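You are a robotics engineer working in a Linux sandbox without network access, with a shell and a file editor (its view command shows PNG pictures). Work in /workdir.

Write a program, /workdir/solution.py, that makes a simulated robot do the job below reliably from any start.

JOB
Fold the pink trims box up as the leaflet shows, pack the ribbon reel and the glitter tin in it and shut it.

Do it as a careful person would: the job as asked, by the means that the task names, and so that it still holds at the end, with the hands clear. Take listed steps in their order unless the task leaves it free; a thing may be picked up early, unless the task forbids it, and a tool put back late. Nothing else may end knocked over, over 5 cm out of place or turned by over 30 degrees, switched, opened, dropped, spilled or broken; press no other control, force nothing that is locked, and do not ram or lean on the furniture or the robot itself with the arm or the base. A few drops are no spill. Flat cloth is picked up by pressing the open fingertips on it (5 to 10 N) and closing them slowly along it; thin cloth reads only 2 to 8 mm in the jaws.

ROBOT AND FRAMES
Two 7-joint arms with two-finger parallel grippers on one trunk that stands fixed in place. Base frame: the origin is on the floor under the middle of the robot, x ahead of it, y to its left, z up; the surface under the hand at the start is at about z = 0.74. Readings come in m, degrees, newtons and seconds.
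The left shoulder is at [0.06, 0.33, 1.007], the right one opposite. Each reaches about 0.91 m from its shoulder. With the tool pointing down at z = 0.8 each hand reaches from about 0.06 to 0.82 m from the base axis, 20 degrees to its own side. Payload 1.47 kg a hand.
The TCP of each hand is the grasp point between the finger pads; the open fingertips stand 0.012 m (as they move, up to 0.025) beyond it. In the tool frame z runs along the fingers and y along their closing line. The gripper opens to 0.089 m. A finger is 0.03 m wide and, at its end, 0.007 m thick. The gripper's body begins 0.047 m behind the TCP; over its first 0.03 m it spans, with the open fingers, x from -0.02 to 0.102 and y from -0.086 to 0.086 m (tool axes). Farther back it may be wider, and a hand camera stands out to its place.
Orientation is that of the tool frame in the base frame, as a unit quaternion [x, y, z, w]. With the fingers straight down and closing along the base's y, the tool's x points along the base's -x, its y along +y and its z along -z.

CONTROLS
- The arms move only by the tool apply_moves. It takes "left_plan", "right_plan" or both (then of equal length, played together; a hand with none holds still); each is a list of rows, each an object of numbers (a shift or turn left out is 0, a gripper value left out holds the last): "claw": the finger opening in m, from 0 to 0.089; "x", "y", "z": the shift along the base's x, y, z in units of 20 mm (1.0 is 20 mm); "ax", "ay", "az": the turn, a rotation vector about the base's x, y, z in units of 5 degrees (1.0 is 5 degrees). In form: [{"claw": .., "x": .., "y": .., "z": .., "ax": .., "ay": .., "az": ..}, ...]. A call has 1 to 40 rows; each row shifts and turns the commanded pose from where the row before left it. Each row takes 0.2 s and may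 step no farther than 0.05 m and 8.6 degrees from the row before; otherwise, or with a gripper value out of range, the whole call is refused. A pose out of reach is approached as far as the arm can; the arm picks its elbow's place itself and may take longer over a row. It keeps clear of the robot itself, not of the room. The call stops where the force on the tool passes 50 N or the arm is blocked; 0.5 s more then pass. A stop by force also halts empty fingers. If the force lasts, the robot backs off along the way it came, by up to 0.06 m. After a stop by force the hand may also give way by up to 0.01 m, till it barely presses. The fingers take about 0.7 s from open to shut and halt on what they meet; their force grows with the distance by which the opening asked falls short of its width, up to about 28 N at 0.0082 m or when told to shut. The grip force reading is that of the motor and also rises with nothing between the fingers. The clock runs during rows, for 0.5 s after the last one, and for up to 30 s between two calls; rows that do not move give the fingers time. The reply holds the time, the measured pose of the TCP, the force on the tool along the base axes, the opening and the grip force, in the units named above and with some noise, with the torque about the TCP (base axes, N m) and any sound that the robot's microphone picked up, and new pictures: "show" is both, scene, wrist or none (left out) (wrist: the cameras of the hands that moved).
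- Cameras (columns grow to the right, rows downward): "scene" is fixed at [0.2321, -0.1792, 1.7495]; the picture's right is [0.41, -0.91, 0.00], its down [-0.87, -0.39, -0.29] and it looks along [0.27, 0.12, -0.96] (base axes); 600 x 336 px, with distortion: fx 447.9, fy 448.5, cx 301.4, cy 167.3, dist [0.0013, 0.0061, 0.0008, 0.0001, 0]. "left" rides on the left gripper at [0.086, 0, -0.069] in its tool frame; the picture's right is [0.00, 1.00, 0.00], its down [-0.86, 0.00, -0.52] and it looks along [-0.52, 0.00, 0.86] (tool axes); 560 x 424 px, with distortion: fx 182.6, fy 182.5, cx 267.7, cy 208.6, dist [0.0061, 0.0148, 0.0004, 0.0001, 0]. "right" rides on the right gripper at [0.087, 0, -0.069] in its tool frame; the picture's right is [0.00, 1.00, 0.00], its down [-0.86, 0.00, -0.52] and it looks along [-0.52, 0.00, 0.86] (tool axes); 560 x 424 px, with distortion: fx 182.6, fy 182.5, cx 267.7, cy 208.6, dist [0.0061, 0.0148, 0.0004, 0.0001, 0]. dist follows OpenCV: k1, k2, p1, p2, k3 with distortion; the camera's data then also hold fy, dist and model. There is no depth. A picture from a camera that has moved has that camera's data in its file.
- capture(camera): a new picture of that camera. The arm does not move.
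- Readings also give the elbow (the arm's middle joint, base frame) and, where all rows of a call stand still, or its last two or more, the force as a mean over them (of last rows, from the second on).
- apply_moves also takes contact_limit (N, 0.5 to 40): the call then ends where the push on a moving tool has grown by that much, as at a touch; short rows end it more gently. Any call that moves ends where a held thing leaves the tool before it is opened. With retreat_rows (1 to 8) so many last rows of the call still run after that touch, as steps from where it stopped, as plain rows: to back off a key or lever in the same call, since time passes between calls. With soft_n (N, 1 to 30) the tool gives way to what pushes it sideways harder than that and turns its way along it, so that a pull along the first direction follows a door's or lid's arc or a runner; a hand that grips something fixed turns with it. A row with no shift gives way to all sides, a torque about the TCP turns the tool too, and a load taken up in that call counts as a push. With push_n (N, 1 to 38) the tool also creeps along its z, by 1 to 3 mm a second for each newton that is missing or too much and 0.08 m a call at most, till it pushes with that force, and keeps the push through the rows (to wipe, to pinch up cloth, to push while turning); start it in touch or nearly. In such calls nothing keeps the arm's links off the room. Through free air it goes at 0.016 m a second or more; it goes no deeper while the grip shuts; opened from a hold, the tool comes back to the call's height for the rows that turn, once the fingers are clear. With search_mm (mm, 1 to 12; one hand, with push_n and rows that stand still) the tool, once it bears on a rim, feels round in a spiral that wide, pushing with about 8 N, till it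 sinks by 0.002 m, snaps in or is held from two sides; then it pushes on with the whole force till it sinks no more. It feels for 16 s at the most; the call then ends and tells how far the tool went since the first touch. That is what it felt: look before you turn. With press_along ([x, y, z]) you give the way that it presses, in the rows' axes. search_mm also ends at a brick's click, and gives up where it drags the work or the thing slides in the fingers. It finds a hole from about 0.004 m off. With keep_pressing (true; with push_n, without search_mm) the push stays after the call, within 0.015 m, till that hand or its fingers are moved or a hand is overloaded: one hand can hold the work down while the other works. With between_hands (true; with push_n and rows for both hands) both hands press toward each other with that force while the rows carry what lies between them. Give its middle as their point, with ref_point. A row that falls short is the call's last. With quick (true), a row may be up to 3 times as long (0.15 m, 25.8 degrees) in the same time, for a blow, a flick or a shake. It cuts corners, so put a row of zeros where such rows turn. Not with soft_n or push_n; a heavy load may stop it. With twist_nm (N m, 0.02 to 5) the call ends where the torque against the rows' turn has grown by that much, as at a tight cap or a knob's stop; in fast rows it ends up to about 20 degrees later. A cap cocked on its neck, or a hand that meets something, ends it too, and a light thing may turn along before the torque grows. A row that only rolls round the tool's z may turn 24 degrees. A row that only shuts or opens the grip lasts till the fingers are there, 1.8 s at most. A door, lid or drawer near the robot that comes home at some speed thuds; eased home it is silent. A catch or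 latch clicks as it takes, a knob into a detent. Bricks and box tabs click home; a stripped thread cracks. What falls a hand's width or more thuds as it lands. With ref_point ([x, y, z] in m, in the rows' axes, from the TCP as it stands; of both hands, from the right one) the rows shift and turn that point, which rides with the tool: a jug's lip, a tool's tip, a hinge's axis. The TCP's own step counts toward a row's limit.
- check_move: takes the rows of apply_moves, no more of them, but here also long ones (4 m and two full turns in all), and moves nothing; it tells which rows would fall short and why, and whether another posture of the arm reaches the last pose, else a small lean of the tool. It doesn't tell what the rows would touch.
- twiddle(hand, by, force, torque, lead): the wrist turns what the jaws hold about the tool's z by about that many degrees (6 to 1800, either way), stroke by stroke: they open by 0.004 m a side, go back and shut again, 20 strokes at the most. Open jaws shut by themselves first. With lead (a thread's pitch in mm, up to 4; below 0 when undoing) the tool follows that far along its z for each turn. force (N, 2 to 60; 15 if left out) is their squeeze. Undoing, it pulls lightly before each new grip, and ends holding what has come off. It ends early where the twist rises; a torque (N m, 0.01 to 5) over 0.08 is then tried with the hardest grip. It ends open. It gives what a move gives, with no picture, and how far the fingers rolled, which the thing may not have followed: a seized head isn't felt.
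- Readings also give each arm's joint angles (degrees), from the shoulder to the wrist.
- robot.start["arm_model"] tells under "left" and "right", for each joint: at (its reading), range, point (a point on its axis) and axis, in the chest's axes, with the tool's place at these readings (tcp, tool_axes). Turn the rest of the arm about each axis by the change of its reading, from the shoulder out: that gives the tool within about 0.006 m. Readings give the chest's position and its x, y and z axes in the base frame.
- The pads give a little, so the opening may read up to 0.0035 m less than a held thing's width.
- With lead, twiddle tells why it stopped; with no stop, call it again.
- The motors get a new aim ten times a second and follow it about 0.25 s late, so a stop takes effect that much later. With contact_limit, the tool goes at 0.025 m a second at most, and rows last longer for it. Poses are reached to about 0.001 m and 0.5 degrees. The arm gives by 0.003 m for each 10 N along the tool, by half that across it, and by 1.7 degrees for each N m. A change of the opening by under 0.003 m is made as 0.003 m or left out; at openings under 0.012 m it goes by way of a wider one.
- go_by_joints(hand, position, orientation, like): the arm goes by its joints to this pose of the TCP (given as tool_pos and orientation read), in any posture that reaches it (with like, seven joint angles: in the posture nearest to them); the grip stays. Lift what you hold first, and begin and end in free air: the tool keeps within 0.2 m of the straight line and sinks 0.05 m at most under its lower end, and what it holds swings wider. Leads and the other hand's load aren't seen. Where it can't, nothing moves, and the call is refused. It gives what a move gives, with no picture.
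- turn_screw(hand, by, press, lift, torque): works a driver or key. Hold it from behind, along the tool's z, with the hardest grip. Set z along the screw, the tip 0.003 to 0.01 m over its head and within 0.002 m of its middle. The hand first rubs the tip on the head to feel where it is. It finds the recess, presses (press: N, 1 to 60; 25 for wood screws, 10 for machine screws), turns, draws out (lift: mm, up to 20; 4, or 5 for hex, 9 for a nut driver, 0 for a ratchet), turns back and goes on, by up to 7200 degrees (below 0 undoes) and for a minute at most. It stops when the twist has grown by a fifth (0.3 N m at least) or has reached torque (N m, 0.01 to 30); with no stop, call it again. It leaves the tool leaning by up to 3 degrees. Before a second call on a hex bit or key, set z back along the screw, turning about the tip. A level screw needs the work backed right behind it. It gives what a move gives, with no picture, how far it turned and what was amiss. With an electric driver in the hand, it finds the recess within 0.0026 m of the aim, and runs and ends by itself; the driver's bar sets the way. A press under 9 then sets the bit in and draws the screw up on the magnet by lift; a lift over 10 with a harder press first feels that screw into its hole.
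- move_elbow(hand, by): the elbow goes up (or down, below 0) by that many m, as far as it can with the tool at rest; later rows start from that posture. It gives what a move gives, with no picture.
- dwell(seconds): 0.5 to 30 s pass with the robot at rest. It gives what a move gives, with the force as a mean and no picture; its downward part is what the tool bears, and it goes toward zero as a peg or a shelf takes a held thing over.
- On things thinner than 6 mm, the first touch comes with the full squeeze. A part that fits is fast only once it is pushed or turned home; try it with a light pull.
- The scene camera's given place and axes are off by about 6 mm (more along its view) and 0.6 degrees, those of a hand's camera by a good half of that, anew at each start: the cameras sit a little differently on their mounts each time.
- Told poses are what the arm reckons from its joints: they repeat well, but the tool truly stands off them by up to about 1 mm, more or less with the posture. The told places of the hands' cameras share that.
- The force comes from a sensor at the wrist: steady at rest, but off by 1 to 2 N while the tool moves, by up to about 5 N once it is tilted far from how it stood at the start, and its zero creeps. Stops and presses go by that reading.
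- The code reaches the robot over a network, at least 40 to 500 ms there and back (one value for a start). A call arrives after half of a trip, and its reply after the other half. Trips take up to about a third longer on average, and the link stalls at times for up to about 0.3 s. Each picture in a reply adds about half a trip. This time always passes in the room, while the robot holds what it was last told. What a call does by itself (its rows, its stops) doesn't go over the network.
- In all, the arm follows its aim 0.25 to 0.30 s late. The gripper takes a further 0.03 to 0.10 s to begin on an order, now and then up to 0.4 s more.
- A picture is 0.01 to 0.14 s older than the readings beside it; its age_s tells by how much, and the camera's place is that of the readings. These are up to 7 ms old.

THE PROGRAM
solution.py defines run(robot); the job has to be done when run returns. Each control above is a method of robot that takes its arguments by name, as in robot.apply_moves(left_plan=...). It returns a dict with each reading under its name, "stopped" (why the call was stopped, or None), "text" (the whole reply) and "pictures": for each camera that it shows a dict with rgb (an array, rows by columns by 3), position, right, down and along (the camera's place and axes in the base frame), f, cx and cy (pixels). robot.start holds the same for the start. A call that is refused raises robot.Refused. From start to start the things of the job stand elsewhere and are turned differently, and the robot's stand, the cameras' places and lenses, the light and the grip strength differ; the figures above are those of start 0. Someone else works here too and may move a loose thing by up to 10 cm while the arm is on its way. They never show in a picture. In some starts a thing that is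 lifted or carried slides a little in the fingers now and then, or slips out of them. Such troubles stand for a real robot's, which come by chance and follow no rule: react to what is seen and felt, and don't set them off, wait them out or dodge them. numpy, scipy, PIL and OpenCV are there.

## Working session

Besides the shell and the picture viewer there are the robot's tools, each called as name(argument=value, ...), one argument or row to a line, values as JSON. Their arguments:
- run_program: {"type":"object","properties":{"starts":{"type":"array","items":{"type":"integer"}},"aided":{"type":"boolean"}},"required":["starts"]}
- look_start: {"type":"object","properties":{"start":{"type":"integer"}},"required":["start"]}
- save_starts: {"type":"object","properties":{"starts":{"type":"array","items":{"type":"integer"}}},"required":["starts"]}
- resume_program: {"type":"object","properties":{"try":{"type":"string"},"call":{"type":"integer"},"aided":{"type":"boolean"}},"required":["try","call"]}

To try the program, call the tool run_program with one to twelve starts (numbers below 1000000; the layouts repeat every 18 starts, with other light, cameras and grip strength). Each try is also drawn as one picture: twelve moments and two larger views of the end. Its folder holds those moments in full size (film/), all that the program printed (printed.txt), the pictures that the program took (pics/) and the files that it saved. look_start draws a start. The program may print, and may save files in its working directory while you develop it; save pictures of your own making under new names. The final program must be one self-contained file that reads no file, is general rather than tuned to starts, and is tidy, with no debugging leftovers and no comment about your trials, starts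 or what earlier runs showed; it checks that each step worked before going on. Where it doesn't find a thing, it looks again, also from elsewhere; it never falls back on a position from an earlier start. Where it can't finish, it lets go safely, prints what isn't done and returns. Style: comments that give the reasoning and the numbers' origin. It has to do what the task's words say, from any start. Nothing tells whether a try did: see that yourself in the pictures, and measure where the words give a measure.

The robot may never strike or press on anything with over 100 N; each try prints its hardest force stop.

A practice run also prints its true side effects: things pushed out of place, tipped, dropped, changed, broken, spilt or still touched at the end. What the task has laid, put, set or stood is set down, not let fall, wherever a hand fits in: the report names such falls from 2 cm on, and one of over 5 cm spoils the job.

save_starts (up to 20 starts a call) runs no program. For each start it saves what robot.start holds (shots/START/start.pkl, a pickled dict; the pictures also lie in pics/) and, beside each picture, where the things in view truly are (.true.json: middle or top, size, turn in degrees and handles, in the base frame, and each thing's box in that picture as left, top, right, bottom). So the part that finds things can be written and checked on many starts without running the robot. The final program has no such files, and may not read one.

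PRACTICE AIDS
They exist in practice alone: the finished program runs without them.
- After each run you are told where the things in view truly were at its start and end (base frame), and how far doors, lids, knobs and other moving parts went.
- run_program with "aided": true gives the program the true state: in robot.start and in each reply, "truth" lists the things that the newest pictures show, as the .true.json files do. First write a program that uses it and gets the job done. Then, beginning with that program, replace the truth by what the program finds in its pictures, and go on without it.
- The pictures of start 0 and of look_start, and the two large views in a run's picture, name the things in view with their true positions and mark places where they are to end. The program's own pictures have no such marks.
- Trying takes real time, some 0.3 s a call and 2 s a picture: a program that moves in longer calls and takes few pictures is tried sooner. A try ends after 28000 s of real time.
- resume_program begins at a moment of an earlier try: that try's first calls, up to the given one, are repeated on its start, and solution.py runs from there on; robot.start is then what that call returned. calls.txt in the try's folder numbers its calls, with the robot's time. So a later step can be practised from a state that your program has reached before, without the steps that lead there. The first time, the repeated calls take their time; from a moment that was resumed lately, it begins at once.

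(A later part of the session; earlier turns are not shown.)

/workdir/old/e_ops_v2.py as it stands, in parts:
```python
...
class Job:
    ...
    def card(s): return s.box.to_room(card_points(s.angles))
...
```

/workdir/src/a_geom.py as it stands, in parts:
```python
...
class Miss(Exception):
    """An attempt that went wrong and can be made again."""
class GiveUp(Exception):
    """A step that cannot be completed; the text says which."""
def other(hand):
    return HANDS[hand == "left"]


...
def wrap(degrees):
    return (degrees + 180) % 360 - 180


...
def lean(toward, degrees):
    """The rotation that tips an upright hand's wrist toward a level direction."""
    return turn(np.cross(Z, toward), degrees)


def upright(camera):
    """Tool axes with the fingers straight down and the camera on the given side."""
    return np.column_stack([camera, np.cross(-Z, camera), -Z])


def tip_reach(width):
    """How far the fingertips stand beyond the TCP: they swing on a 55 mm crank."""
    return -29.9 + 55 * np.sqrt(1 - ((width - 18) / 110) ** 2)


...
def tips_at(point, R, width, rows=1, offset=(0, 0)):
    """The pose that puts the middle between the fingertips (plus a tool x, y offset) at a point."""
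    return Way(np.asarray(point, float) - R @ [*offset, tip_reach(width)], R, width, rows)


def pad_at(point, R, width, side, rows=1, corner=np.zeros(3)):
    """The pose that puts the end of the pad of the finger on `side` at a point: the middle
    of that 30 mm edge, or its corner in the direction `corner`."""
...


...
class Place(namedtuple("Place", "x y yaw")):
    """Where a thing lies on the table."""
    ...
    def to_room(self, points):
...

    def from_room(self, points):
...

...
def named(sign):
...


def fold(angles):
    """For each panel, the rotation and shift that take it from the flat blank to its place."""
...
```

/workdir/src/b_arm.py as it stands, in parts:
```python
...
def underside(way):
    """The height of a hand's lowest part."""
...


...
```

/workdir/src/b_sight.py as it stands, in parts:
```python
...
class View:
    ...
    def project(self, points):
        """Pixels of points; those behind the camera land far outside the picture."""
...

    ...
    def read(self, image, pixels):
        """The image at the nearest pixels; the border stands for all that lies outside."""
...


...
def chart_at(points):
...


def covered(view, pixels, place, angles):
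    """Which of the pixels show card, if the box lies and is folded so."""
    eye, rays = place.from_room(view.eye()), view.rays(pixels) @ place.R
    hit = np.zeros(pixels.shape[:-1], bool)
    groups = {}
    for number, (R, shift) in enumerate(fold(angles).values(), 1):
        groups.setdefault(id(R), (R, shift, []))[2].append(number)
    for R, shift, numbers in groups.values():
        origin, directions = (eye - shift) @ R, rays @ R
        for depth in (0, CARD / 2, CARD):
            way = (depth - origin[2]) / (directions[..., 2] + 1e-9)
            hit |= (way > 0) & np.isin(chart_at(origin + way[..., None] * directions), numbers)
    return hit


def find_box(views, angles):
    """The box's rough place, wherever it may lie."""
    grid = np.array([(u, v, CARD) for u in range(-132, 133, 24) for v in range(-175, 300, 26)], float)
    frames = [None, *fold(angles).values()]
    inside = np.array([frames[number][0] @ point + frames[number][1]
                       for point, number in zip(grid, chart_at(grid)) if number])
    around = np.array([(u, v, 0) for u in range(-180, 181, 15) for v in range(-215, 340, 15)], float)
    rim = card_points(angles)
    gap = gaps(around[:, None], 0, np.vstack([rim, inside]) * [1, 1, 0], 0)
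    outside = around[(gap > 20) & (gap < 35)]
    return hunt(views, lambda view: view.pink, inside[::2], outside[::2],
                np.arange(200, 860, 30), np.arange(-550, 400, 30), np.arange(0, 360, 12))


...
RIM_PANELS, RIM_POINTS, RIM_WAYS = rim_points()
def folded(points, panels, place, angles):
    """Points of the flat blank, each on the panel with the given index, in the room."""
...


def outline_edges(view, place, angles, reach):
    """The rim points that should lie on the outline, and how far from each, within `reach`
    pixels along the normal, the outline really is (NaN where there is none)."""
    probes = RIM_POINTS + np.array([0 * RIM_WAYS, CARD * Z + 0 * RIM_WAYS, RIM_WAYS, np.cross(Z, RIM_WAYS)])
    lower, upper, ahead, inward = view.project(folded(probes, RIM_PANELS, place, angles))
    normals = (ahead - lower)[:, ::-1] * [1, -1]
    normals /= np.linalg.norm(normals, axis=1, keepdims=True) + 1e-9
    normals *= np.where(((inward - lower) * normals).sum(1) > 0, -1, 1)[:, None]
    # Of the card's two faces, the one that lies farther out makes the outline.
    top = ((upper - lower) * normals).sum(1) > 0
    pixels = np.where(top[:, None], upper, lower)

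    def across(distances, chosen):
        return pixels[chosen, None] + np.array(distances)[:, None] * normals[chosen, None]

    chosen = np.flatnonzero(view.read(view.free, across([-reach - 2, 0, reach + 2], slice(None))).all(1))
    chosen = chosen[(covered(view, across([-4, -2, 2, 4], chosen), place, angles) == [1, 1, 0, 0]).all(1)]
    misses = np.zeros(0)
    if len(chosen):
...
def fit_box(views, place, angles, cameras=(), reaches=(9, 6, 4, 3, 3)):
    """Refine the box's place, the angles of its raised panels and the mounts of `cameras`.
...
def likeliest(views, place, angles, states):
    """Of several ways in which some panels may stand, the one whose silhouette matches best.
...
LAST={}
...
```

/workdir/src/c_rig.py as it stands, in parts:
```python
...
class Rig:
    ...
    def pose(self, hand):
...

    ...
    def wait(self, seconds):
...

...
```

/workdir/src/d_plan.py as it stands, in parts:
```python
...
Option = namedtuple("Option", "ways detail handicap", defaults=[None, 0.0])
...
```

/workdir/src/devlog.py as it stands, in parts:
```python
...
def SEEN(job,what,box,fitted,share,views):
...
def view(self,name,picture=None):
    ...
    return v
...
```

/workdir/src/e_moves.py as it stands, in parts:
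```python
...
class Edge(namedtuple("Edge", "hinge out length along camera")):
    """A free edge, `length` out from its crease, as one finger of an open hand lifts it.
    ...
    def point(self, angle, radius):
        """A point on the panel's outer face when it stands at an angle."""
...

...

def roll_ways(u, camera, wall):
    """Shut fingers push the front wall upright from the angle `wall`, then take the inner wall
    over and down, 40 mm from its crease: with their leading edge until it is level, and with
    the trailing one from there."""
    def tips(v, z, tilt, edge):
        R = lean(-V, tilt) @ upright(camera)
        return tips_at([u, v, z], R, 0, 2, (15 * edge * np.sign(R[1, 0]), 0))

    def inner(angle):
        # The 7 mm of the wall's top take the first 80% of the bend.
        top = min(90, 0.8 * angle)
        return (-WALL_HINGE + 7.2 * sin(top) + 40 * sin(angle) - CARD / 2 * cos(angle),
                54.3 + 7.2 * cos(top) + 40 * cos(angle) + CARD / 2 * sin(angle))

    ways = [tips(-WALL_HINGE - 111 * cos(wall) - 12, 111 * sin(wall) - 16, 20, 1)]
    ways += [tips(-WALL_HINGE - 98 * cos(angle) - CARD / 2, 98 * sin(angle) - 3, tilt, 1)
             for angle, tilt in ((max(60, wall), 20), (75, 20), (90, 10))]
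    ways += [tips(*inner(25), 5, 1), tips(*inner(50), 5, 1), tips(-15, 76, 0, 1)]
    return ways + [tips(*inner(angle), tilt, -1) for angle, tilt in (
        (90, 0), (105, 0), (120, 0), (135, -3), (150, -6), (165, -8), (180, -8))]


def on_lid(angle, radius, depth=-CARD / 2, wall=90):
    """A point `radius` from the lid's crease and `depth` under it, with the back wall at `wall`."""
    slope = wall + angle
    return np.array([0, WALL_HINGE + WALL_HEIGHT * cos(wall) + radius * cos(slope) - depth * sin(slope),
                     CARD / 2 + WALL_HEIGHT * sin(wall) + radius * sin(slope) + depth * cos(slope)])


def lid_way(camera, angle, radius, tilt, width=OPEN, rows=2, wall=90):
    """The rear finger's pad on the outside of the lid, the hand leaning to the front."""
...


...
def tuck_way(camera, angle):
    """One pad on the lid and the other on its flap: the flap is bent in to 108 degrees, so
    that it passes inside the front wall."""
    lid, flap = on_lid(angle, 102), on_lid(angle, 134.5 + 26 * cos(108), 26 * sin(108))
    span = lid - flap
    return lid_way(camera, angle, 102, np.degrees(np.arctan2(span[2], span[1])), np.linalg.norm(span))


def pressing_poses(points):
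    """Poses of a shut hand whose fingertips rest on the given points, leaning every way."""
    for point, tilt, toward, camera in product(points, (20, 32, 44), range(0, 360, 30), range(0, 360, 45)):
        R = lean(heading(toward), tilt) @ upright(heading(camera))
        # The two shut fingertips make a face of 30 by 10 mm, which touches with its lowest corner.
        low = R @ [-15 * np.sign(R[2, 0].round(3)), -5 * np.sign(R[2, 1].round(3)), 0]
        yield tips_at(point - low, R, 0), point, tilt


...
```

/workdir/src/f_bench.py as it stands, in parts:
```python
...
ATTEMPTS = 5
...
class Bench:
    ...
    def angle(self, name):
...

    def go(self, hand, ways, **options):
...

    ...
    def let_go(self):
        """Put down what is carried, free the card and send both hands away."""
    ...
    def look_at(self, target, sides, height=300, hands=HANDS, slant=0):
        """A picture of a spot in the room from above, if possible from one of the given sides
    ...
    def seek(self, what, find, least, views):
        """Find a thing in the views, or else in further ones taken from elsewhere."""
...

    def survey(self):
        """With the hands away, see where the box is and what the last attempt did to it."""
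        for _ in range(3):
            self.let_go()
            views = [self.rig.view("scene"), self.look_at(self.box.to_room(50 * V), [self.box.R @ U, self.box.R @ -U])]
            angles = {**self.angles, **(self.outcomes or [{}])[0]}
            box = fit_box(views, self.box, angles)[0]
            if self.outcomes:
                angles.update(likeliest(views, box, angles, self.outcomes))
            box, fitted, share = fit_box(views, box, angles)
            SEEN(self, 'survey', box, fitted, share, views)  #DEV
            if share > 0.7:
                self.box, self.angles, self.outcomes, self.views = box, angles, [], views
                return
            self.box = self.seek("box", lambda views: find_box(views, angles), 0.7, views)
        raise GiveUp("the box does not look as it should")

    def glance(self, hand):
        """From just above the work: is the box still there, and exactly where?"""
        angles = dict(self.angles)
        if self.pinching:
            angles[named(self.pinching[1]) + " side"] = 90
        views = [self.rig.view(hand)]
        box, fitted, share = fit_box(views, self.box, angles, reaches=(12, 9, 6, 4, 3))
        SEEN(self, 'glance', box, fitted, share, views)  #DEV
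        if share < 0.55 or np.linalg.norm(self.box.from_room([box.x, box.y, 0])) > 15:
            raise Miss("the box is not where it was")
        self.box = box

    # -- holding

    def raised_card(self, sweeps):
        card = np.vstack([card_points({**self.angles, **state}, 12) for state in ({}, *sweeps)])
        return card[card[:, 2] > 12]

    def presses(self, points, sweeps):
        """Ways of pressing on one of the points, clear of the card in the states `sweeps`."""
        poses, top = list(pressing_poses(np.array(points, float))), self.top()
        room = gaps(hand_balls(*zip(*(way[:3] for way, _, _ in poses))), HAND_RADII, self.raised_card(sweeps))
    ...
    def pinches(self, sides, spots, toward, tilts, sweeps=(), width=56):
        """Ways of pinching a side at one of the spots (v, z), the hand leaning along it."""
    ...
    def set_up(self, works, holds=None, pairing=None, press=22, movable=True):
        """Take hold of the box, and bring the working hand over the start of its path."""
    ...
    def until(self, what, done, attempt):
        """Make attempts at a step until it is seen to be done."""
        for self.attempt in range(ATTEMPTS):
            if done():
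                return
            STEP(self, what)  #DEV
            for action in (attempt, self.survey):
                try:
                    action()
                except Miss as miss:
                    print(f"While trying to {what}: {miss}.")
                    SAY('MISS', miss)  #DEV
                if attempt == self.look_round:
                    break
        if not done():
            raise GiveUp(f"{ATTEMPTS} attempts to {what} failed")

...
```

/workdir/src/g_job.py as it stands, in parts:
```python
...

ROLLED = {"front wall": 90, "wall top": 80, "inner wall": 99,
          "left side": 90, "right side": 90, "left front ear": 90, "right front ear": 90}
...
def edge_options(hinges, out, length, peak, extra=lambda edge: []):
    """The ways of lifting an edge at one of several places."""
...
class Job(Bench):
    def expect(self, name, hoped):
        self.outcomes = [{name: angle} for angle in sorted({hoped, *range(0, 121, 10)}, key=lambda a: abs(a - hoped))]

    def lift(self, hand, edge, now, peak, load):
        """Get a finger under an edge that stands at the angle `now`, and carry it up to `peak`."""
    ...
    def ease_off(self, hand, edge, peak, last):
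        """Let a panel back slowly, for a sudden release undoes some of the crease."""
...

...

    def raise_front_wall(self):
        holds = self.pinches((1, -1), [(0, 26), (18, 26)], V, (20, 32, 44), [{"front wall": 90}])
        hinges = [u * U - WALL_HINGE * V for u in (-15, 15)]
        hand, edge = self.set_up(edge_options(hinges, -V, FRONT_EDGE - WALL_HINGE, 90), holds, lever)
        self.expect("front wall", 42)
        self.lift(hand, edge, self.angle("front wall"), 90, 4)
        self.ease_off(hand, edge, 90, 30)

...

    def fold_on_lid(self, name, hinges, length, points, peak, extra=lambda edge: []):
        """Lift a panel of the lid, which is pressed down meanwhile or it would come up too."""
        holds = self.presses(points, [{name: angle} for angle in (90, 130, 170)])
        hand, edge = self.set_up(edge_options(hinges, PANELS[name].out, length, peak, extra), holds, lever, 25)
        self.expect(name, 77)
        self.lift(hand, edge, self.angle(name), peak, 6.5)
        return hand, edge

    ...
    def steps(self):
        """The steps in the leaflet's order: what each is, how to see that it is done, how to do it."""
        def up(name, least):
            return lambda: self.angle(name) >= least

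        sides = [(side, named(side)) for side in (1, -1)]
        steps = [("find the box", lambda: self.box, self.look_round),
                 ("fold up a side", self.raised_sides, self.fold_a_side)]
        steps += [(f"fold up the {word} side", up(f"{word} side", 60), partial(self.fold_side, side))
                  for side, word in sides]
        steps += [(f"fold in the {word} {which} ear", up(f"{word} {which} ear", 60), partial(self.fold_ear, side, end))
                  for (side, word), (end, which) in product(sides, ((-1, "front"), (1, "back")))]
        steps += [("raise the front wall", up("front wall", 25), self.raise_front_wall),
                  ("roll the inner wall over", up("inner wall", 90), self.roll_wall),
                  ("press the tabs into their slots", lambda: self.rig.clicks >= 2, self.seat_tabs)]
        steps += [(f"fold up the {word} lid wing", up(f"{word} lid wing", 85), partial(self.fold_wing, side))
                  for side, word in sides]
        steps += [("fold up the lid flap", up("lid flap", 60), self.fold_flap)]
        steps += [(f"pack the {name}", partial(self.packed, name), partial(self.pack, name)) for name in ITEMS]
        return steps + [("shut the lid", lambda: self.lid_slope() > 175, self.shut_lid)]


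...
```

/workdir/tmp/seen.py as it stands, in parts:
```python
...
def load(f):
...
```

View /workdir/tmp/m.png

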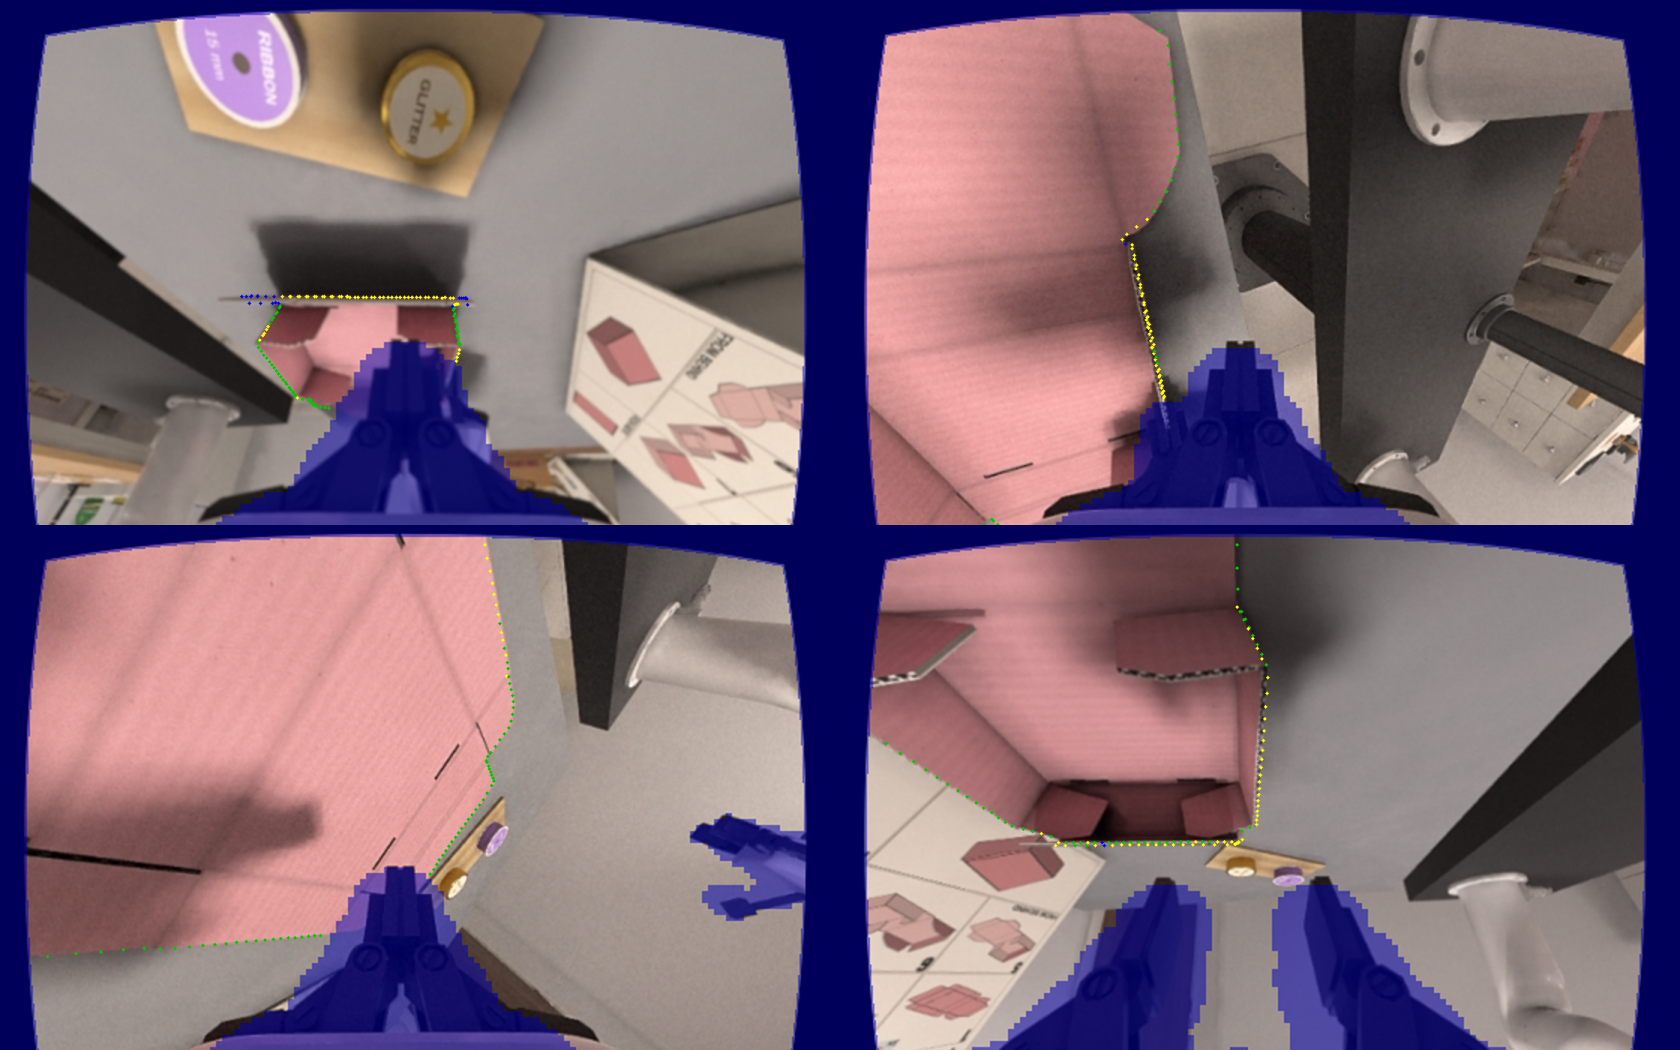

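```bash
cd /workdir/src; python - <<'E'
s=open('b_sight.py').read()
a=s.index('def covered'); b=s.index('def find_box')
s=s[:a]+'''def covered(view, pixels, place, angles):
    """Which of the pixels are pink, if the box lies and is folded so: those where the nearest
    card shows its face, for its cut edges are not pink."""
    eye, rays = place.from_room(view.eye()), view.rays(pixels) @ place.R
    pink, nearest = np.zeros(pixels.shape[:-1], bool), np.full(pixels.shape[:-1], np.inf)
    groups = {}
    for number, (R, shift) in enumerate(fold(angles).values(), 1):
        groups.setdefault(id(R), (R, shift, []))[2].append(number)
    for R, shift, numbers in groups.values():
        origin, directions = (eye - shift) @ R, rays @ R
        face = CARD * (origin[2] > CARD / 2)
        for depth in np.linspace(0, CARD, 4):
            way = (depth - origin[2]) / (directions[..., 2] + 1e-9)
            hit = (way > 0) & (way < nearest) & np.isin(chart_at(origin + way[..., None] * directions), numbers)
            pink[hit], nearest[hit] = depth == face, way[hit]
    return pink


'''+s[b:]
s=s.replace('''    lower, upper, ahead, inward = view.project(folded(probes, RIM_PANELS, place, angles))
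''','''    probes = folded(probes, RIM_PANELS, place, angles)
    lower, upper, ahead, inward = view.project(probes)
''')
s=s.replace('''    # Of the card's two faces, the one that lies farther out makes the outline.
    top = ((upper - lower) * normals).sum(1) > 0
''','''    top = ((probes[1] - probes[0]) * (view.eye() - probes[0])).sum(1) > 0  # which face is seen
''')
open('b_sight.py','w').write(s)
E
cd ../tmp; cat v3.py | head -50; cat > v4.py <<'E'
from seen import *
import os
def recal(run):
    d=load(glob.glob('/workdir/runs/%s/seen/*calib*'%run)[0]); cams={v.name:v.camera for v in d['VS']}
    for c in cams.values(): c.mount=np.zeros(6)
    box,_,sh=fit_box(d['VS'],d['B'],{},list(cams.values()),(16,12,9,6,4,3,3))
    print(run,'calib %.2f'%sh,d['B'].from_room([box.x,box.y,0])[:2],{n:c.mount for n,c in cams.items()},'rms %.2f'%np.sqrt(np.nanmean(LAST['misses']**2)))
    return {n:c.mount for n,c in cams.items()}
if __name__=='__main__':
  for run in sys.argv[1:]:
    M=recal(run)
    for f in sorted(glob.glob('/workdir/runs/%s/seen/*'%run)):
        d=load(f)
        if d['what'] not in('glance','survey'): continue
        for v in d['VS']: v.camera.mount=M[v.name]
        A=dict(d['angles'])
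        if d['pinching']: A[named(d['pinching'][1])+' side']=90
        if d['what']=='survey': A.update({k:q['now'] for k,q in d['T'].items() if abs(q.get('now',0))>10})
        box,fit,sh=fit_box(d['VS'],d['B'],A,reaches=(6,4,3,3))
        print(os.path.basename(f)[:10],'%.2f/%d'%(sh,len(LAST['misses'])),d['B'].from_room([box.x,box.y,0])[:2],'%.1f'%wrap(box.yaw-d['B'].yaw),' '.join('%+.0f'%(fit[k]-d['T'][k]['now']) for k in fit if k in d['T']) if d['what']=='survey' else '')
E
python v4.py 055_start0 > s1.txt & python v4.py 055_start2 > s2.txt; wait; head -1 s1.txt s2.txt; paste <(tail -n +2 s1.txt | cut -c1-62) <(tail -n +2 s2.txt| cut -c1-62) | column -t -s$'\t'
```

```text
from dat import *
import time
ims=[]; L={}
for n in LAY:
    VS,cams,T=mkviews(n); B=tplace(T)
    p,sc=find_box(VS[:2]+VS[-3:-2],{})
    p2,_,s2=fit_box(VS,p,{},list(cams.values()),(14,9,6,4,3,3))
    e=lambda p,B,m=360:np.array([p.x-B.x,p.y-B.y,(p.yaw-B.yaw+m/2)%m-m/2])
    t=time.time(); lf,ls=find_leaflet(VS); bd,bs=find_board(VS); t=time.time()-t
    o='%d %.2f %s rms %.2f leaf %s %.2f'%(n,sc,e(p2,B),np.nanstd(LAST['misses']),np.array(lf),ls); L[n]=lf
    if 'trims box leaflet' in T:
        q=qplace(T['trims box leaflet']); q=q._replace(yaw=q.yaw+90); q=Place(*q.to_room([-96.5,0,0])[:2],q.yaw); o+=' e%s'%e(lf,q)
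    o+=' board %s %.2f'%(e(bd,qplace(T['ribbon board']),180),bs)
    for nm,it in ITEMS.items():
        ip,isc=find_item(VS,it,6); o+=' %s %.2f'%(e(ip,qplace(T[nm]))[:2],isc)
    print(o,'t%.1f'%t)
    if n in (3,8,12):
        for w in VS[:1]+VS[-2:]:
            im=w.rgb.copy()
            cv2.polylines(im,[w.project(lf.to_room([[0,-210,0],[0,210,0],[96,210,132],[96,-210,132]])).astype(np.int32)],True,(0,0,255))
            ims.append(im)
mont(ims,3,'m.png',0.8)
==> s1.txt <==
055_start0 calib 0.98 [-0.2  0.5] {'scene': array([ 3.7,  1. ,  4.7, -0.2,  0.1, -0.1]), 'left': array([-0.7,  1.3, -7.6,  0.2, -0. , -0.5]), 'right': array([ 1.4,  0.2,  1.5,  0.3, -0.5,  0.2])} rms 0.33

==> s2.txt <==
055_start2 calib 0.97 [ 0.2 -0.2] {'scene': array([ 1.3, -0.6, -1. , -0. ,  0. , -0.5]), 'left': array([ 0.5,  2.5, -1. , -0.1, -0.4, -0.4]), 'right': array([ 1.9,  1.8, -5.4,  0.1, -0. ,  0.3])} rms 0.43bash: column: command not found
```

```bash
cd /workdir/tmp; paste <(tail -n +2 s1.txt | cut -c1-62) <(tail -n +2 s2.txt| cut -c1-62) | expand -t 62
```

```text
027_glance 0.88/73 [-1.   0.2] 0.4                            027_glance 0.90/84 [ 0.7 -3.7] 0.4 
033_glance 0.92/97 [-0.8 -1.9] 0.1                            033_glance 0.93/83 [ 0.4 -0.5] -0.0 
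049_survey 0.97/445 [-0.1  0.4] 0.2 +0                        049_survey 0.93/436 [ 0.6 -0.7] 0.0 -0
053_glance 0.99/110 [0.9 0.1] 0.4                             053_glance 0.91/92 [-0.1 -0.4] -0.2 
059_glance 0.95/108 [-1.1  1.1] 0.1                           059_glance 0.97/115 [-0.1 -1.1] -0.0 
073_survey 0.98/429 [-0.4  0.4] 0.2 +0 +0                     073_survey 0.93/418 [ 0.7 -0.2] -0.0 +0 -0
077_glance 0.90/92 [-1.5 -1.5] -0.0                           077_glance 0.96/94 [ 0.4 -2.4] -0.2 
082_glance 0.90/117 [ 0.9 -0.2] 0.2                           082_glance 0.93/119 [ 2.1 -0.9] -0.0 
095_survey 0.99/420 [-0.2  0.5] 0.3 +0 +0 -0                  095_survey 0.94/405 [ 0.4 -0.5] -0.1 +0 -0 -0
099_glance 0.93/100 [ 1.2 -0.3] 0.4                           099_glance 0.96/99 [-0.1  0.9] 0.0 
105_glance 0.93/82 [-1.3  0.2] -0.1                           105_glance 0.78/45 [-0.6 -2.6] -0.3 
118_survey 0.99/418 [-0.2  0.4] 0.2 +0 +0 -0 -0               118_survey 0.99/407 [ 0.6 -0.6] -0.0 +0 -0 -0 -2
122_glance 0.96/88 [-0.8  1.2] 0.0                            122_glance 0.97/94 [ 1.4 -0.9] -0.0 
128_glance 0.84/98 [-1.1 -0.1] 0.1                            128_glance 0.87/59 [-1.4  0. ] 0.2 
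141_survey 0.97/417 [-0.5  0.5] 0.2 +0 +0 +0 -0 -1            141_survey 0.96/409 [ 0.3 -0.4] -0.0 +0 +0 +0 -2 +0
145_glance 0.90/119 [-0.5  0.3] -0.0                          145_glance 0.84/112 [-1.7 -0.4] -0.2 
151_glance 0.86/147 [-1.6  1.1] -0.1                          151_glance 0.92/141 [-0.  -0.6] -0.3 
164_survey 0.96/439 [-0.2  0.5] 0.2 +1 +0 -0 -1 -1 +0         164_survey 0.95/430 [ 0.5 -0.7] 0.0 +0 +0 -0 -2 +0 +0
168_glance 0.95/88 [-0.9  0.8] 0.2                            168_glance 0.91/91 [ 1.8 -0.4] -0.3 
174_glance 0.86/109 [ 0.5 -1. ] 0.0                           174_glance 0.95/117 [-0.2  0.4] 0.1 
191_survey 0.97/431 [-0.6  0.5] 0.1 +0 -0 -0 +0 -1 -0 +1      190_survey 0.96/426 [ 0.5 -0.1] 0.0 +0 -0 -0 -1 -0 +0 +3
195_glance 0.95/93 [-0.5  0.4] -0.1                           194_glance 0.95/98 [ 1.1 -1. ] 0.2 
201_glance 0.91/157 [-0.2 -0.7] 0.5                           200_glance 0.90/65 [-0.5 -2.7] -0.4 
235_survey 0.97/460 [-0.4  0.6] 0.2 +0 +1 -0 +0 -0 +0 -3 -1 +2                                                              234_survey 0.95/460 [0.3 0. ] -0.1 +0 +0 -0 -2 -2 -1 -3 +2 +1
239_glance 0.66/99 [-0.3  0.9] -0.3                           238_glance 0.87/104 [ 1.2 -1. ] 0.1 
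244_survey 0.97/458 [-0.6  0.4] 0.2 +0 +1 -0 +0 -0 -0 -3 +2 -1                                                              243_glance 0.84/116 [-0.2 -0.7] -0.4 
                                                              277_survey 0.92/395 [0.1 0.1] 0.0 +0 +0 +1 +0 -0 +0 -2 +1 +2
```

```bash
cd /workdir/src; python - <<'E'
s=open('e_moves.py').read()
a=s.index('def roll_ways'); b=s.index('def on_lid')
s=s[:a]+'''def on_front_wall(angle, radius):
    return Edge(-WALL_HINGE * V, -V, 0, U, U).point(angle, radius)


def on_inner_wall(angle, radius=40):
    """A point on the inner wall, bent by an angle from the upright front wall. The 7 mm of
    the wall's top take the first 80% of the bend."""
    top = min(90, 0.8 * angle)
    return np.array([0, -WALL_HINGE + 7.2 * sin(top) + radius * sin(angle) - CARD / 2 * cos(angle),
                     WALL_HEIGHT + 1 + 7.2 * cos(top) + radius * cos(angle) + CARD / 2 * sin(angle)])


def crease_ways(u, camera, wall):
    """Shut fingers push the front wall upright from the angle `wall`, then take the inner wall
    over and down: with their leading edge until it is level, and with the trailing one from there."""
    def tips(point, tilt, edge):
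        R = lean(-V, tilt) @ upright(camera)
        return tips_at(point + u * U, R, 0, 2, (15 * edge * np.sign(R[1, 0]), 0))

    ways = [tips(on_front_wall(wall, 111) - [0, 11, 16], 20, 1)]
    ways += [tips(on_front_wall(angle, 94), tilt, 1) for angle, tilt in ((max(60, wall), 20), (75, 20), (90, 10))]
    ways += [tips(on_inner_wall(25), 5, 1), tips(on_inner_wall(50), 5, 1), tips(on_inner_wall(75) + [0, 12, 5], 0, 1)]
    return ways + [tips(on_inner_wall(angle), tilt, -1) for angle, tilt in (
        (90, 0), (105, 0), (120, 0), (135, -3), (150, -6), (165, -8), (180, -8))]


def jaws_at(front, rear, camera, rows=2):
    """The ends of the two pads at two points, the one before the other."""
    span = rear - front
    R = lean(-V, np.degrees(np.arctan2(span[2], span[1]))) @ upright(camera)
    return tips_at((front + rear) / 2, R, np.linalg.norm(span), rows)


def squeeze_ways(camera, wall):
    """The creased wall stands like a roof, leaning out at the angle `wall`. The open hand comes
    over its ridge, stands it upright with the front pad, and closes it like a book."""
    R = lean(-V, 40) @ upright(camera)
    start = pad_at(on_front_wall(wall, 36) - 12 * (cos(40) * V + sin(40) * Z), R, OPEN, -V)
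    ways = [start._replace(p=start.p - 45 * R[:, 2]), start]
    ways += [pad_at(on_front_wall(angle, 38), R, OPEN, -V, 2) for angle in np.linspace(wall, 90, 4)]
    low = on_front_wall(90, 12)
    ways += [jaws_at(low + 8 * Z, on_inner_wall(80), camera, 4)]
    ways += [jaws_at(low, on_inner_wall(angle, 34 + angle / 16), camera) for angle in range(100, 161, 12)]
    # The wall, the ears and the inner wall are three layers of card.
    return [*ways, jaws_at(low, low + 3 * CARD * V, camera, 4)._replace(width=0)]


'''+s[b:]
a=s.index("    lid, flap = on_lid(angle, 102)"); b=s.index("def pressing_poses")
s=s[:a]+'''    return jaws_at(on_lid(angle, 134.5 + 26 * cos(108), 26 * sin(108)), on_lid(angle, 102), camera)


'''+s[b:]
open('e_moves.py','w').write(s)

s=open('g_job.py').read()
a=s.index('    def raise_front_wall'); b=s.index('    def fold_on_lid')
s=s[:a]+'''    def braces(self):
        """Holds that stand a side upright, so that the front wall stops against it."""
        return self.pinches((1, -1), [(0, 26), (18, 26)], V, (20, 32, 44), [{"front wall": 90}])

    def raise_front_wall(self):
        hinges = [u * U - WALL_HINGE * V for u in (-15, 15)]
        hand, edge = self.set_up(edge_options(hinges, -V, FRONT_EDGE - WALL_HINGE, 90), self.braces(), lever)
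        self.expect("front wall", 40)
        self.lift(hand, edge, self.angle("front wall"), 90, 4)
        self.ease_off(hand, edge, 90, 30)

    def crease_inner_wall(self):
        wall = self.angle("front wall")
        works = [Option(crease_ways(u, camera, wall)[::3], (u, camera))
                 for u, camera in product((-30, -15, 0, 15, 30), (V, -V))]
        hand, (u, camera) = self.set_up(works, self.braces(), lambda work, points: 0.2 * np.abs(points[:, 0] - work[0]))
        self.outcomes = [CREASED, *({"front wall": a, "wall top": b, "inner wall": c}
                                    for a, (b, c) in product((30, 45, 60), ((0, 0), (25, 8))))]
        ways = crease_ways(u, camera, wall)
        self.go(hand, ways, show="wrist")
        self.rig.wait(3)
        self.go(hand, ways[-2:-9:-1])

    def roll_inner_wall(self):
        """Over the last 20 degrees the tabs scrape along the base, which takes 20 N. That would
        push the box out of the other hand's hold, so the jaws squeeze the two walls together."""
        wall = np.clip(self.angle("front wall"), 40, 85)
        works = [Option(squeeze_ways(camera, wall)[::2], camera) for camera in (U, -U)]
        hand, camera = self.set_up(works, self.braces())
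        self.outcomes = [ROLLED, *({**CREASED, "front wall": angle} for angle in (35, 50, 65))]
        for way in squeeze_ways(camera, wall):  #DEV
            self.go(hand, [way], show="wrist")  #DEV
        #self.go(hand, squeeze_ways(camera, wall))
        self.press_wall(hand, upright(camera))

    def press_wall(self, hand, R):
        """From the squeeze, go up and press on the wall's top; the tabs click home at about 8 N."""
        self.rig.shift(hand, 0, 0, rows=4, show="wrist")
        if self.rig.pose(hand).width > 3 * CARD + 4:
            self.rig.shift(hand, 0, OPEN)
            raise Miss("the inner wall did not come home")
        self.go(hand, [tips_at(WALL_MIDDLE + z * Z, R, width, 3) for z, width in ((15, 30), (80, 30), (80, 0), (64, 0))], show="wrist")
        self.go(hand, [tips_at(WALL_MIDDLE + 2 * V + 42 * Z, R, 0)], contact_limit=14, show="wrist")

    def seat_tabs(self):
        """Only for tabs that did not click when the wall was rolled over."""
        hand, R = self.set_up([Option([tips_at(WALL_MIDDLE + 15 * Z, R, 40)], R) for R in map(upright, (U, -U))])
        self.outcomes = [ROLLED, CREASED]
        if self.go(hand, [tips_at(WALL_MIDDLE + 15 * Z, R, 40)], contact_limit=5):
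            raise Miss("the fingers met the wall on their way down")
        self.go(hand, [tips_at(WALL_MIDDLE + 15 * Z, R, width, 3) for width in (20, 0)])
        self.press_wall(hand, R)

'''+s[b:]
s=s.replace('ROLLED = {','WALL_MIDDLE = -68 * V  # of the rolled front wall\nCREASED = {"front wall": 50, "wall top": 56, "inner wall": 38}\nROLLED = {')
s=s.replace('''("roll the inner wall over", up("inner wall", 90), self.roll_wall),''','''("crease the inner wall", up("wall top", 45), self.crease_inner_wall),
                  ("roll the inner wall over", up("inner wall", 85), self.roll_inner_wall),''')
s=s.replace('''        self.outcomes = [{name: angle} for angle in sorted({hoped, *range(0, 121, 10)}, key=lambda a: abs(a - hoped))]''','''        self.outcomes = [{name: angle} for angle in (hoped, *range(0, hoped - 10, 10))]''')
open('g_job.py','w').write(s)

s=open('f_bench.py').read()
a=s.index('    def survey'); b=s.index('    # -- holding')
s=s[:a]+'''    def survey(self):
        """With the hands away, see where the box is and what the last attempt did to it."""
        for _ in range(ATTEMPTS):
            try:
                self.let_go()
                views = [self.rig.view("scene"), self.look_at(self.box.to_room(50 * V), [self.box.R @ U, self.box.R @ -U])]
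                state = self.outcomes[0] if self.outcomes else {}
                box = fit_box(views, self.box, {**self.angles, **state})[0]
                if self.outcomes:
                    state = likeliest(views, box, self.angles, self.outcomes)
                box, fitted, share = fit_box(views, box, {**self.angles, **state})
                SEEN(self, 'survey', box, fitted, share, views)  #DEV
                if share > 0.7:
                    self.angles.update({name: fitted.get(name, 0) for name in state})
                    self.box, self.outcomes, self.views = box, [], views
                    return
                self.box = self.seek("box", lambda views: find_box(views, {**self.angles, **state}), 0.7, views)
            except Miss as miss:
                print(f"While looking at the box: {miss}.")
        raise GiveUp("the box does not look as it should")

    def glance(self, hand):
        """From just above the work: is the box still there, and has the hold shifted it?"""
        angles = dict(self.angles)
        if self.pinching:
            angles[named(self.pinching[1]) + " side"] = 90
        views = [self.rig.view(hand)]
        box, fitted, share = max((fit_box(views, self.box, angles, reaches=reaches)
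                                  for reaches in ((5, 3, 3), (12, 9, 6, 4, 3))), key=lambda fit: fit[2])
        SEEN(self, 'glance', box, fitted, share, views)  #DEV
        shift = np.subtract(box, self.box)
        size = np.linalg.norm(shift * [1, 1, 2])  # a degree is 2 mm at the rim
        if share < 0.55 or size > 15:
            raise Miss("the box is not where it was")
        # One close picture is good to 2 mm and a survey to 0.7 mm, so small shifts count for little.
        self.box = Place(*(self.box + shift * size ** 2 / (size ** 2 + 2.5 ** 2)))

'''+s[b:]
a=s.index('            for action in (attempt, self.survey):'); b=s.index('        if not done():')
s=s[:a]+'''            try:
                attempt()
            except Miss as miss:
                print(f"While trying to {what}: {miss}.")
                SAY('MISS', miss)  #DEV
            if self.box:
                self.survey()
'''+s[b:]
open('f_bench.py','w').write(s)
E
python - <<'E'
import sys; sys.path.insert(0,'/workdir/src')
from g_job import *
for w in squeeze_ways(U,50)+[tuck_way(U,64),lid_way(U,64,102,15,50)]:
    t=w.p+w.R[:,2]*tip_reach(w.width); y=w.R[:,1]*np.sign(w.R[1,1])
    print((t-y*w.width/2)[1:],(t+y*w.width/2)[1:],'%.0f tilt %.0f under %.0f'%(w.width,np.degrees(np.arcsin(w.R[1,2])),underside(w)))
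print(on_inner_wall(75),on_front_wall(40,111),on_front_wall(60,94))
E
cat > /workdir/solution.py <<'E'
import sys; sys.path.insert(0,'/workdir/src')
from g_job import *
Dev.tries=2
Dev.resume=('055_start0',191)
import devlog; _m=make
import g_job
def mk(Job,robot):
    j=_m(Job,robot); Dev.step='crease the inner wall'; j.angles.update({'left side':76,'right side':76,'left back ear':89,'right back ear':89}); return j
g_job.make=mk
E
ls /workdir/runs/055_start0/state; sed -n '188,194p' /workdir/runs/055_start0/calls.txt | cut -c1-150
```

```text
[-133.9   54.9] [-65.7 112.1] 89 tilt 40 under 52
[-105.    20.4] [-36.8  77.6] 89 tilt 40 under 17
[-97.1  29.6] [-28.9  86.9] 89 tilt 40 under 27
[-89.9  34.8] [-21.7  92. ] 89 tilt 40 under 32
[-81.7  38.1] [-13.5  95.3] 89 tilt 40 under 35
[-73.   39.5] [-4.8 96.7] 89 tilt 40 under 36
[-73.   21.5] [-25.9  65.9] 65 tilt 43 under 18
[-73.   13.5] [-24.5  50. ] 61 tilt 37 under 11
[-73.   13.5] [-25.7  40.4] 54 tilt 30 under 12
[-73.   13.5] [-28.8  32.2] 48 tilt 23 under 13
[-73.   13.5] [-33.7  24.8] 41 tilt 16 under 14
[-73.   13.5] [-40.1  18.4] 33 tilt 9 under 15
[-73.   13.5] [-47.8  13.5] 25 tilt -0 under 15
[-68.5  14.1] [-68.5  14.1] 0 tilt 0 under 16
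[-53.  88.] [-19.5 100.9] 36 tilt 21 under 88
[-67.8  87.9] [-19.5 100.9] 50 tilt 15 under 89
[  0.  -27.   69.7] [   0.  -157.5   71.7] [   0.  -119.8   82.2]
000.pkl
023.pkl
049.pkl
073.pkl
095.pkl
118.pkl
141.pkl
164.pkl
191.pkl
235.pkl
244.pkl
188 450.2 s capture
189 452.0 s apply_moves
190 454.6 s go_by_joints
191 454.9 s capture
192 458.1 s go_by_joints
193 459.7 s apply_moves
194 463.1 s go_by_joints
```

resume_program(
  try="055_start0",
  call=191,
  aided=true,
)

```text
start 0: the program ran to its end; ended at 967 s after 248 calls; force stops 0; side effects: none; picture: runs/056_start0/film.png
truly, at the start (base frame, m): pink trims box middle [0.537, -0.191, 0.741], turned 168.0 degrees; ribbon reel middle [0.443, 0.145, 0.755], turned -130.0 degrees; pink trims box inside top [0.536, -0.193, 0.743], turned 168.0 degrees; glitter tin middle [0.512, 0.087, 0.754], turned -130.0 degrees; pink trims box left lid wing middle [0.6, -0.404, 0.741], turned to 0.0 degrees (shut 90.0, open 0.0); pink trims box lid middle [0.496, -0.378, 0.741], turned to 0.0 degrees (shut 90.0, open 0.0); pink trims box back wall middle [0.516, -0.287, 0.741], turned to -0.0 degrees (shut 90.0, open 0.0); pink trims box left back ear middle [0.631, -0.312, 0.741], turned to 0.0 degrees (shut 90.0, open 0.0); pink trims box lid flap middle [0.477, -0.465, 0.741], turned to 0.0 degrees (shut 90.0, open 0.0); pink trims box right lid wing middle [0.391, -0.359, 0.741], turned to 0.0 degrees (shut 90.0, open 0.0); pink trims box left side middle [0.652, -0.217, 0.741], turned to -0.0 degrees (shut 90.0, open 0.0); ribbon board middle [0.477, 0.116, 0.743], turned -130.0 degrees; pink trims box right back ear middle [0.4, -0.262, 0.741], turned to 0.0 degrees (shut 90.0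, open 0.0); pink trims box right side middle [0.421, -0.166, 0.741], turned to -0.0 degrees (shut 90.0, open 0.0); trims box leaflet middle [0.807, -0.179, 0.873], turned -92.0 degrees; pink trims box right front ear middle [0.442, -0.071, 0.741], turned to -0.0 degrees (shut 90.0, open 0.0)
truly, at the end (base frame, m): pink trims box middle [0.492, -0.061, 0.741], turned 179.0 degrees; ribbon reel middle [0.451, -0.062, 0.752], turned -130.0 degrees; pink trims box inside top [0.492, -0.063, 0.743], turned 179.0 degrees; glitter tin middle [0.512, 0.087, 0.754], turned -130.0 degrees; ribbon board middle [0.477, 0.116, 0.743], turned -130.0 degrees; pink trims box lid flap middle [0.485, -0.324, 0.763], turned to 77.0 degrees (shut 90.0, open 0.0); pink trims box right lid wing middle [0.403, -0.254, 0.761], turned to 98.9 degrees (shut 90.0, open 0.0); pink trims box wall top middle [0.493, 0.007, 0.795], turned to 82.4 degrees (shut 90.0, open 0.0); pink trims box front wall middle [0.493, 0.01, 0.768], turned to 89.5 degrees (shut 90.0, open 0.0); pink trims box inner wall middle [0.493, 0.003, 0.769], turned to 96.7 degrees (shut 90.0, open 0.0)
truly, parts that move: pink trims box left lid wing turns from 90 (shut) to 0 (open) degrees: 0 at the start, 0 to 172 on the way, 99.1 at the end; pink trims box lid turns from 90 (shut) to 0 (open) degrees: 0 at the start, -0.1 to 0.2 on the way, -0 at the end; pink trims box back wall turns from 90 (shut) to 0 (open) degrees: -0 at the start, -0.4 to 0.3 on the way, 0 at the end; pink trims box left back ear turns from 90 (shut) to 0 (open) degrees: 0 at the start, 0 to 153.9 on the way, 89 at the end; pink trims box lid flap turns from 90 (shut) to 0 (open) degrees: 0 at the start, 0 to 130.4 on the way, 77 at the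 end; pink trims box right lid wing turns from 90 (shut) to 0 (open) degrees: 0 at the start, 0 to 172 on the way, 98.9 at the end; pink trims box left side turns from 90 (shut) to 0 (open) degrees: -0 at the start, -0 to 129 on the way, 89.4 at the end; pink trims box right back ear turns from 90 (shut) to 0 (open) degrees: 0 at the start, 0 to 152.8 on the way, 88.1 at the end
While trying to roll the inner wall over: the inner wall did not come home.
While trying to pack the glitter tin: the glitter tin is not where it was.
While trying to pack the glitter tin: the glitter tin is not where it was.
Stopped: dev stop. Not done: pack the glitter tin; shut the lid.
```

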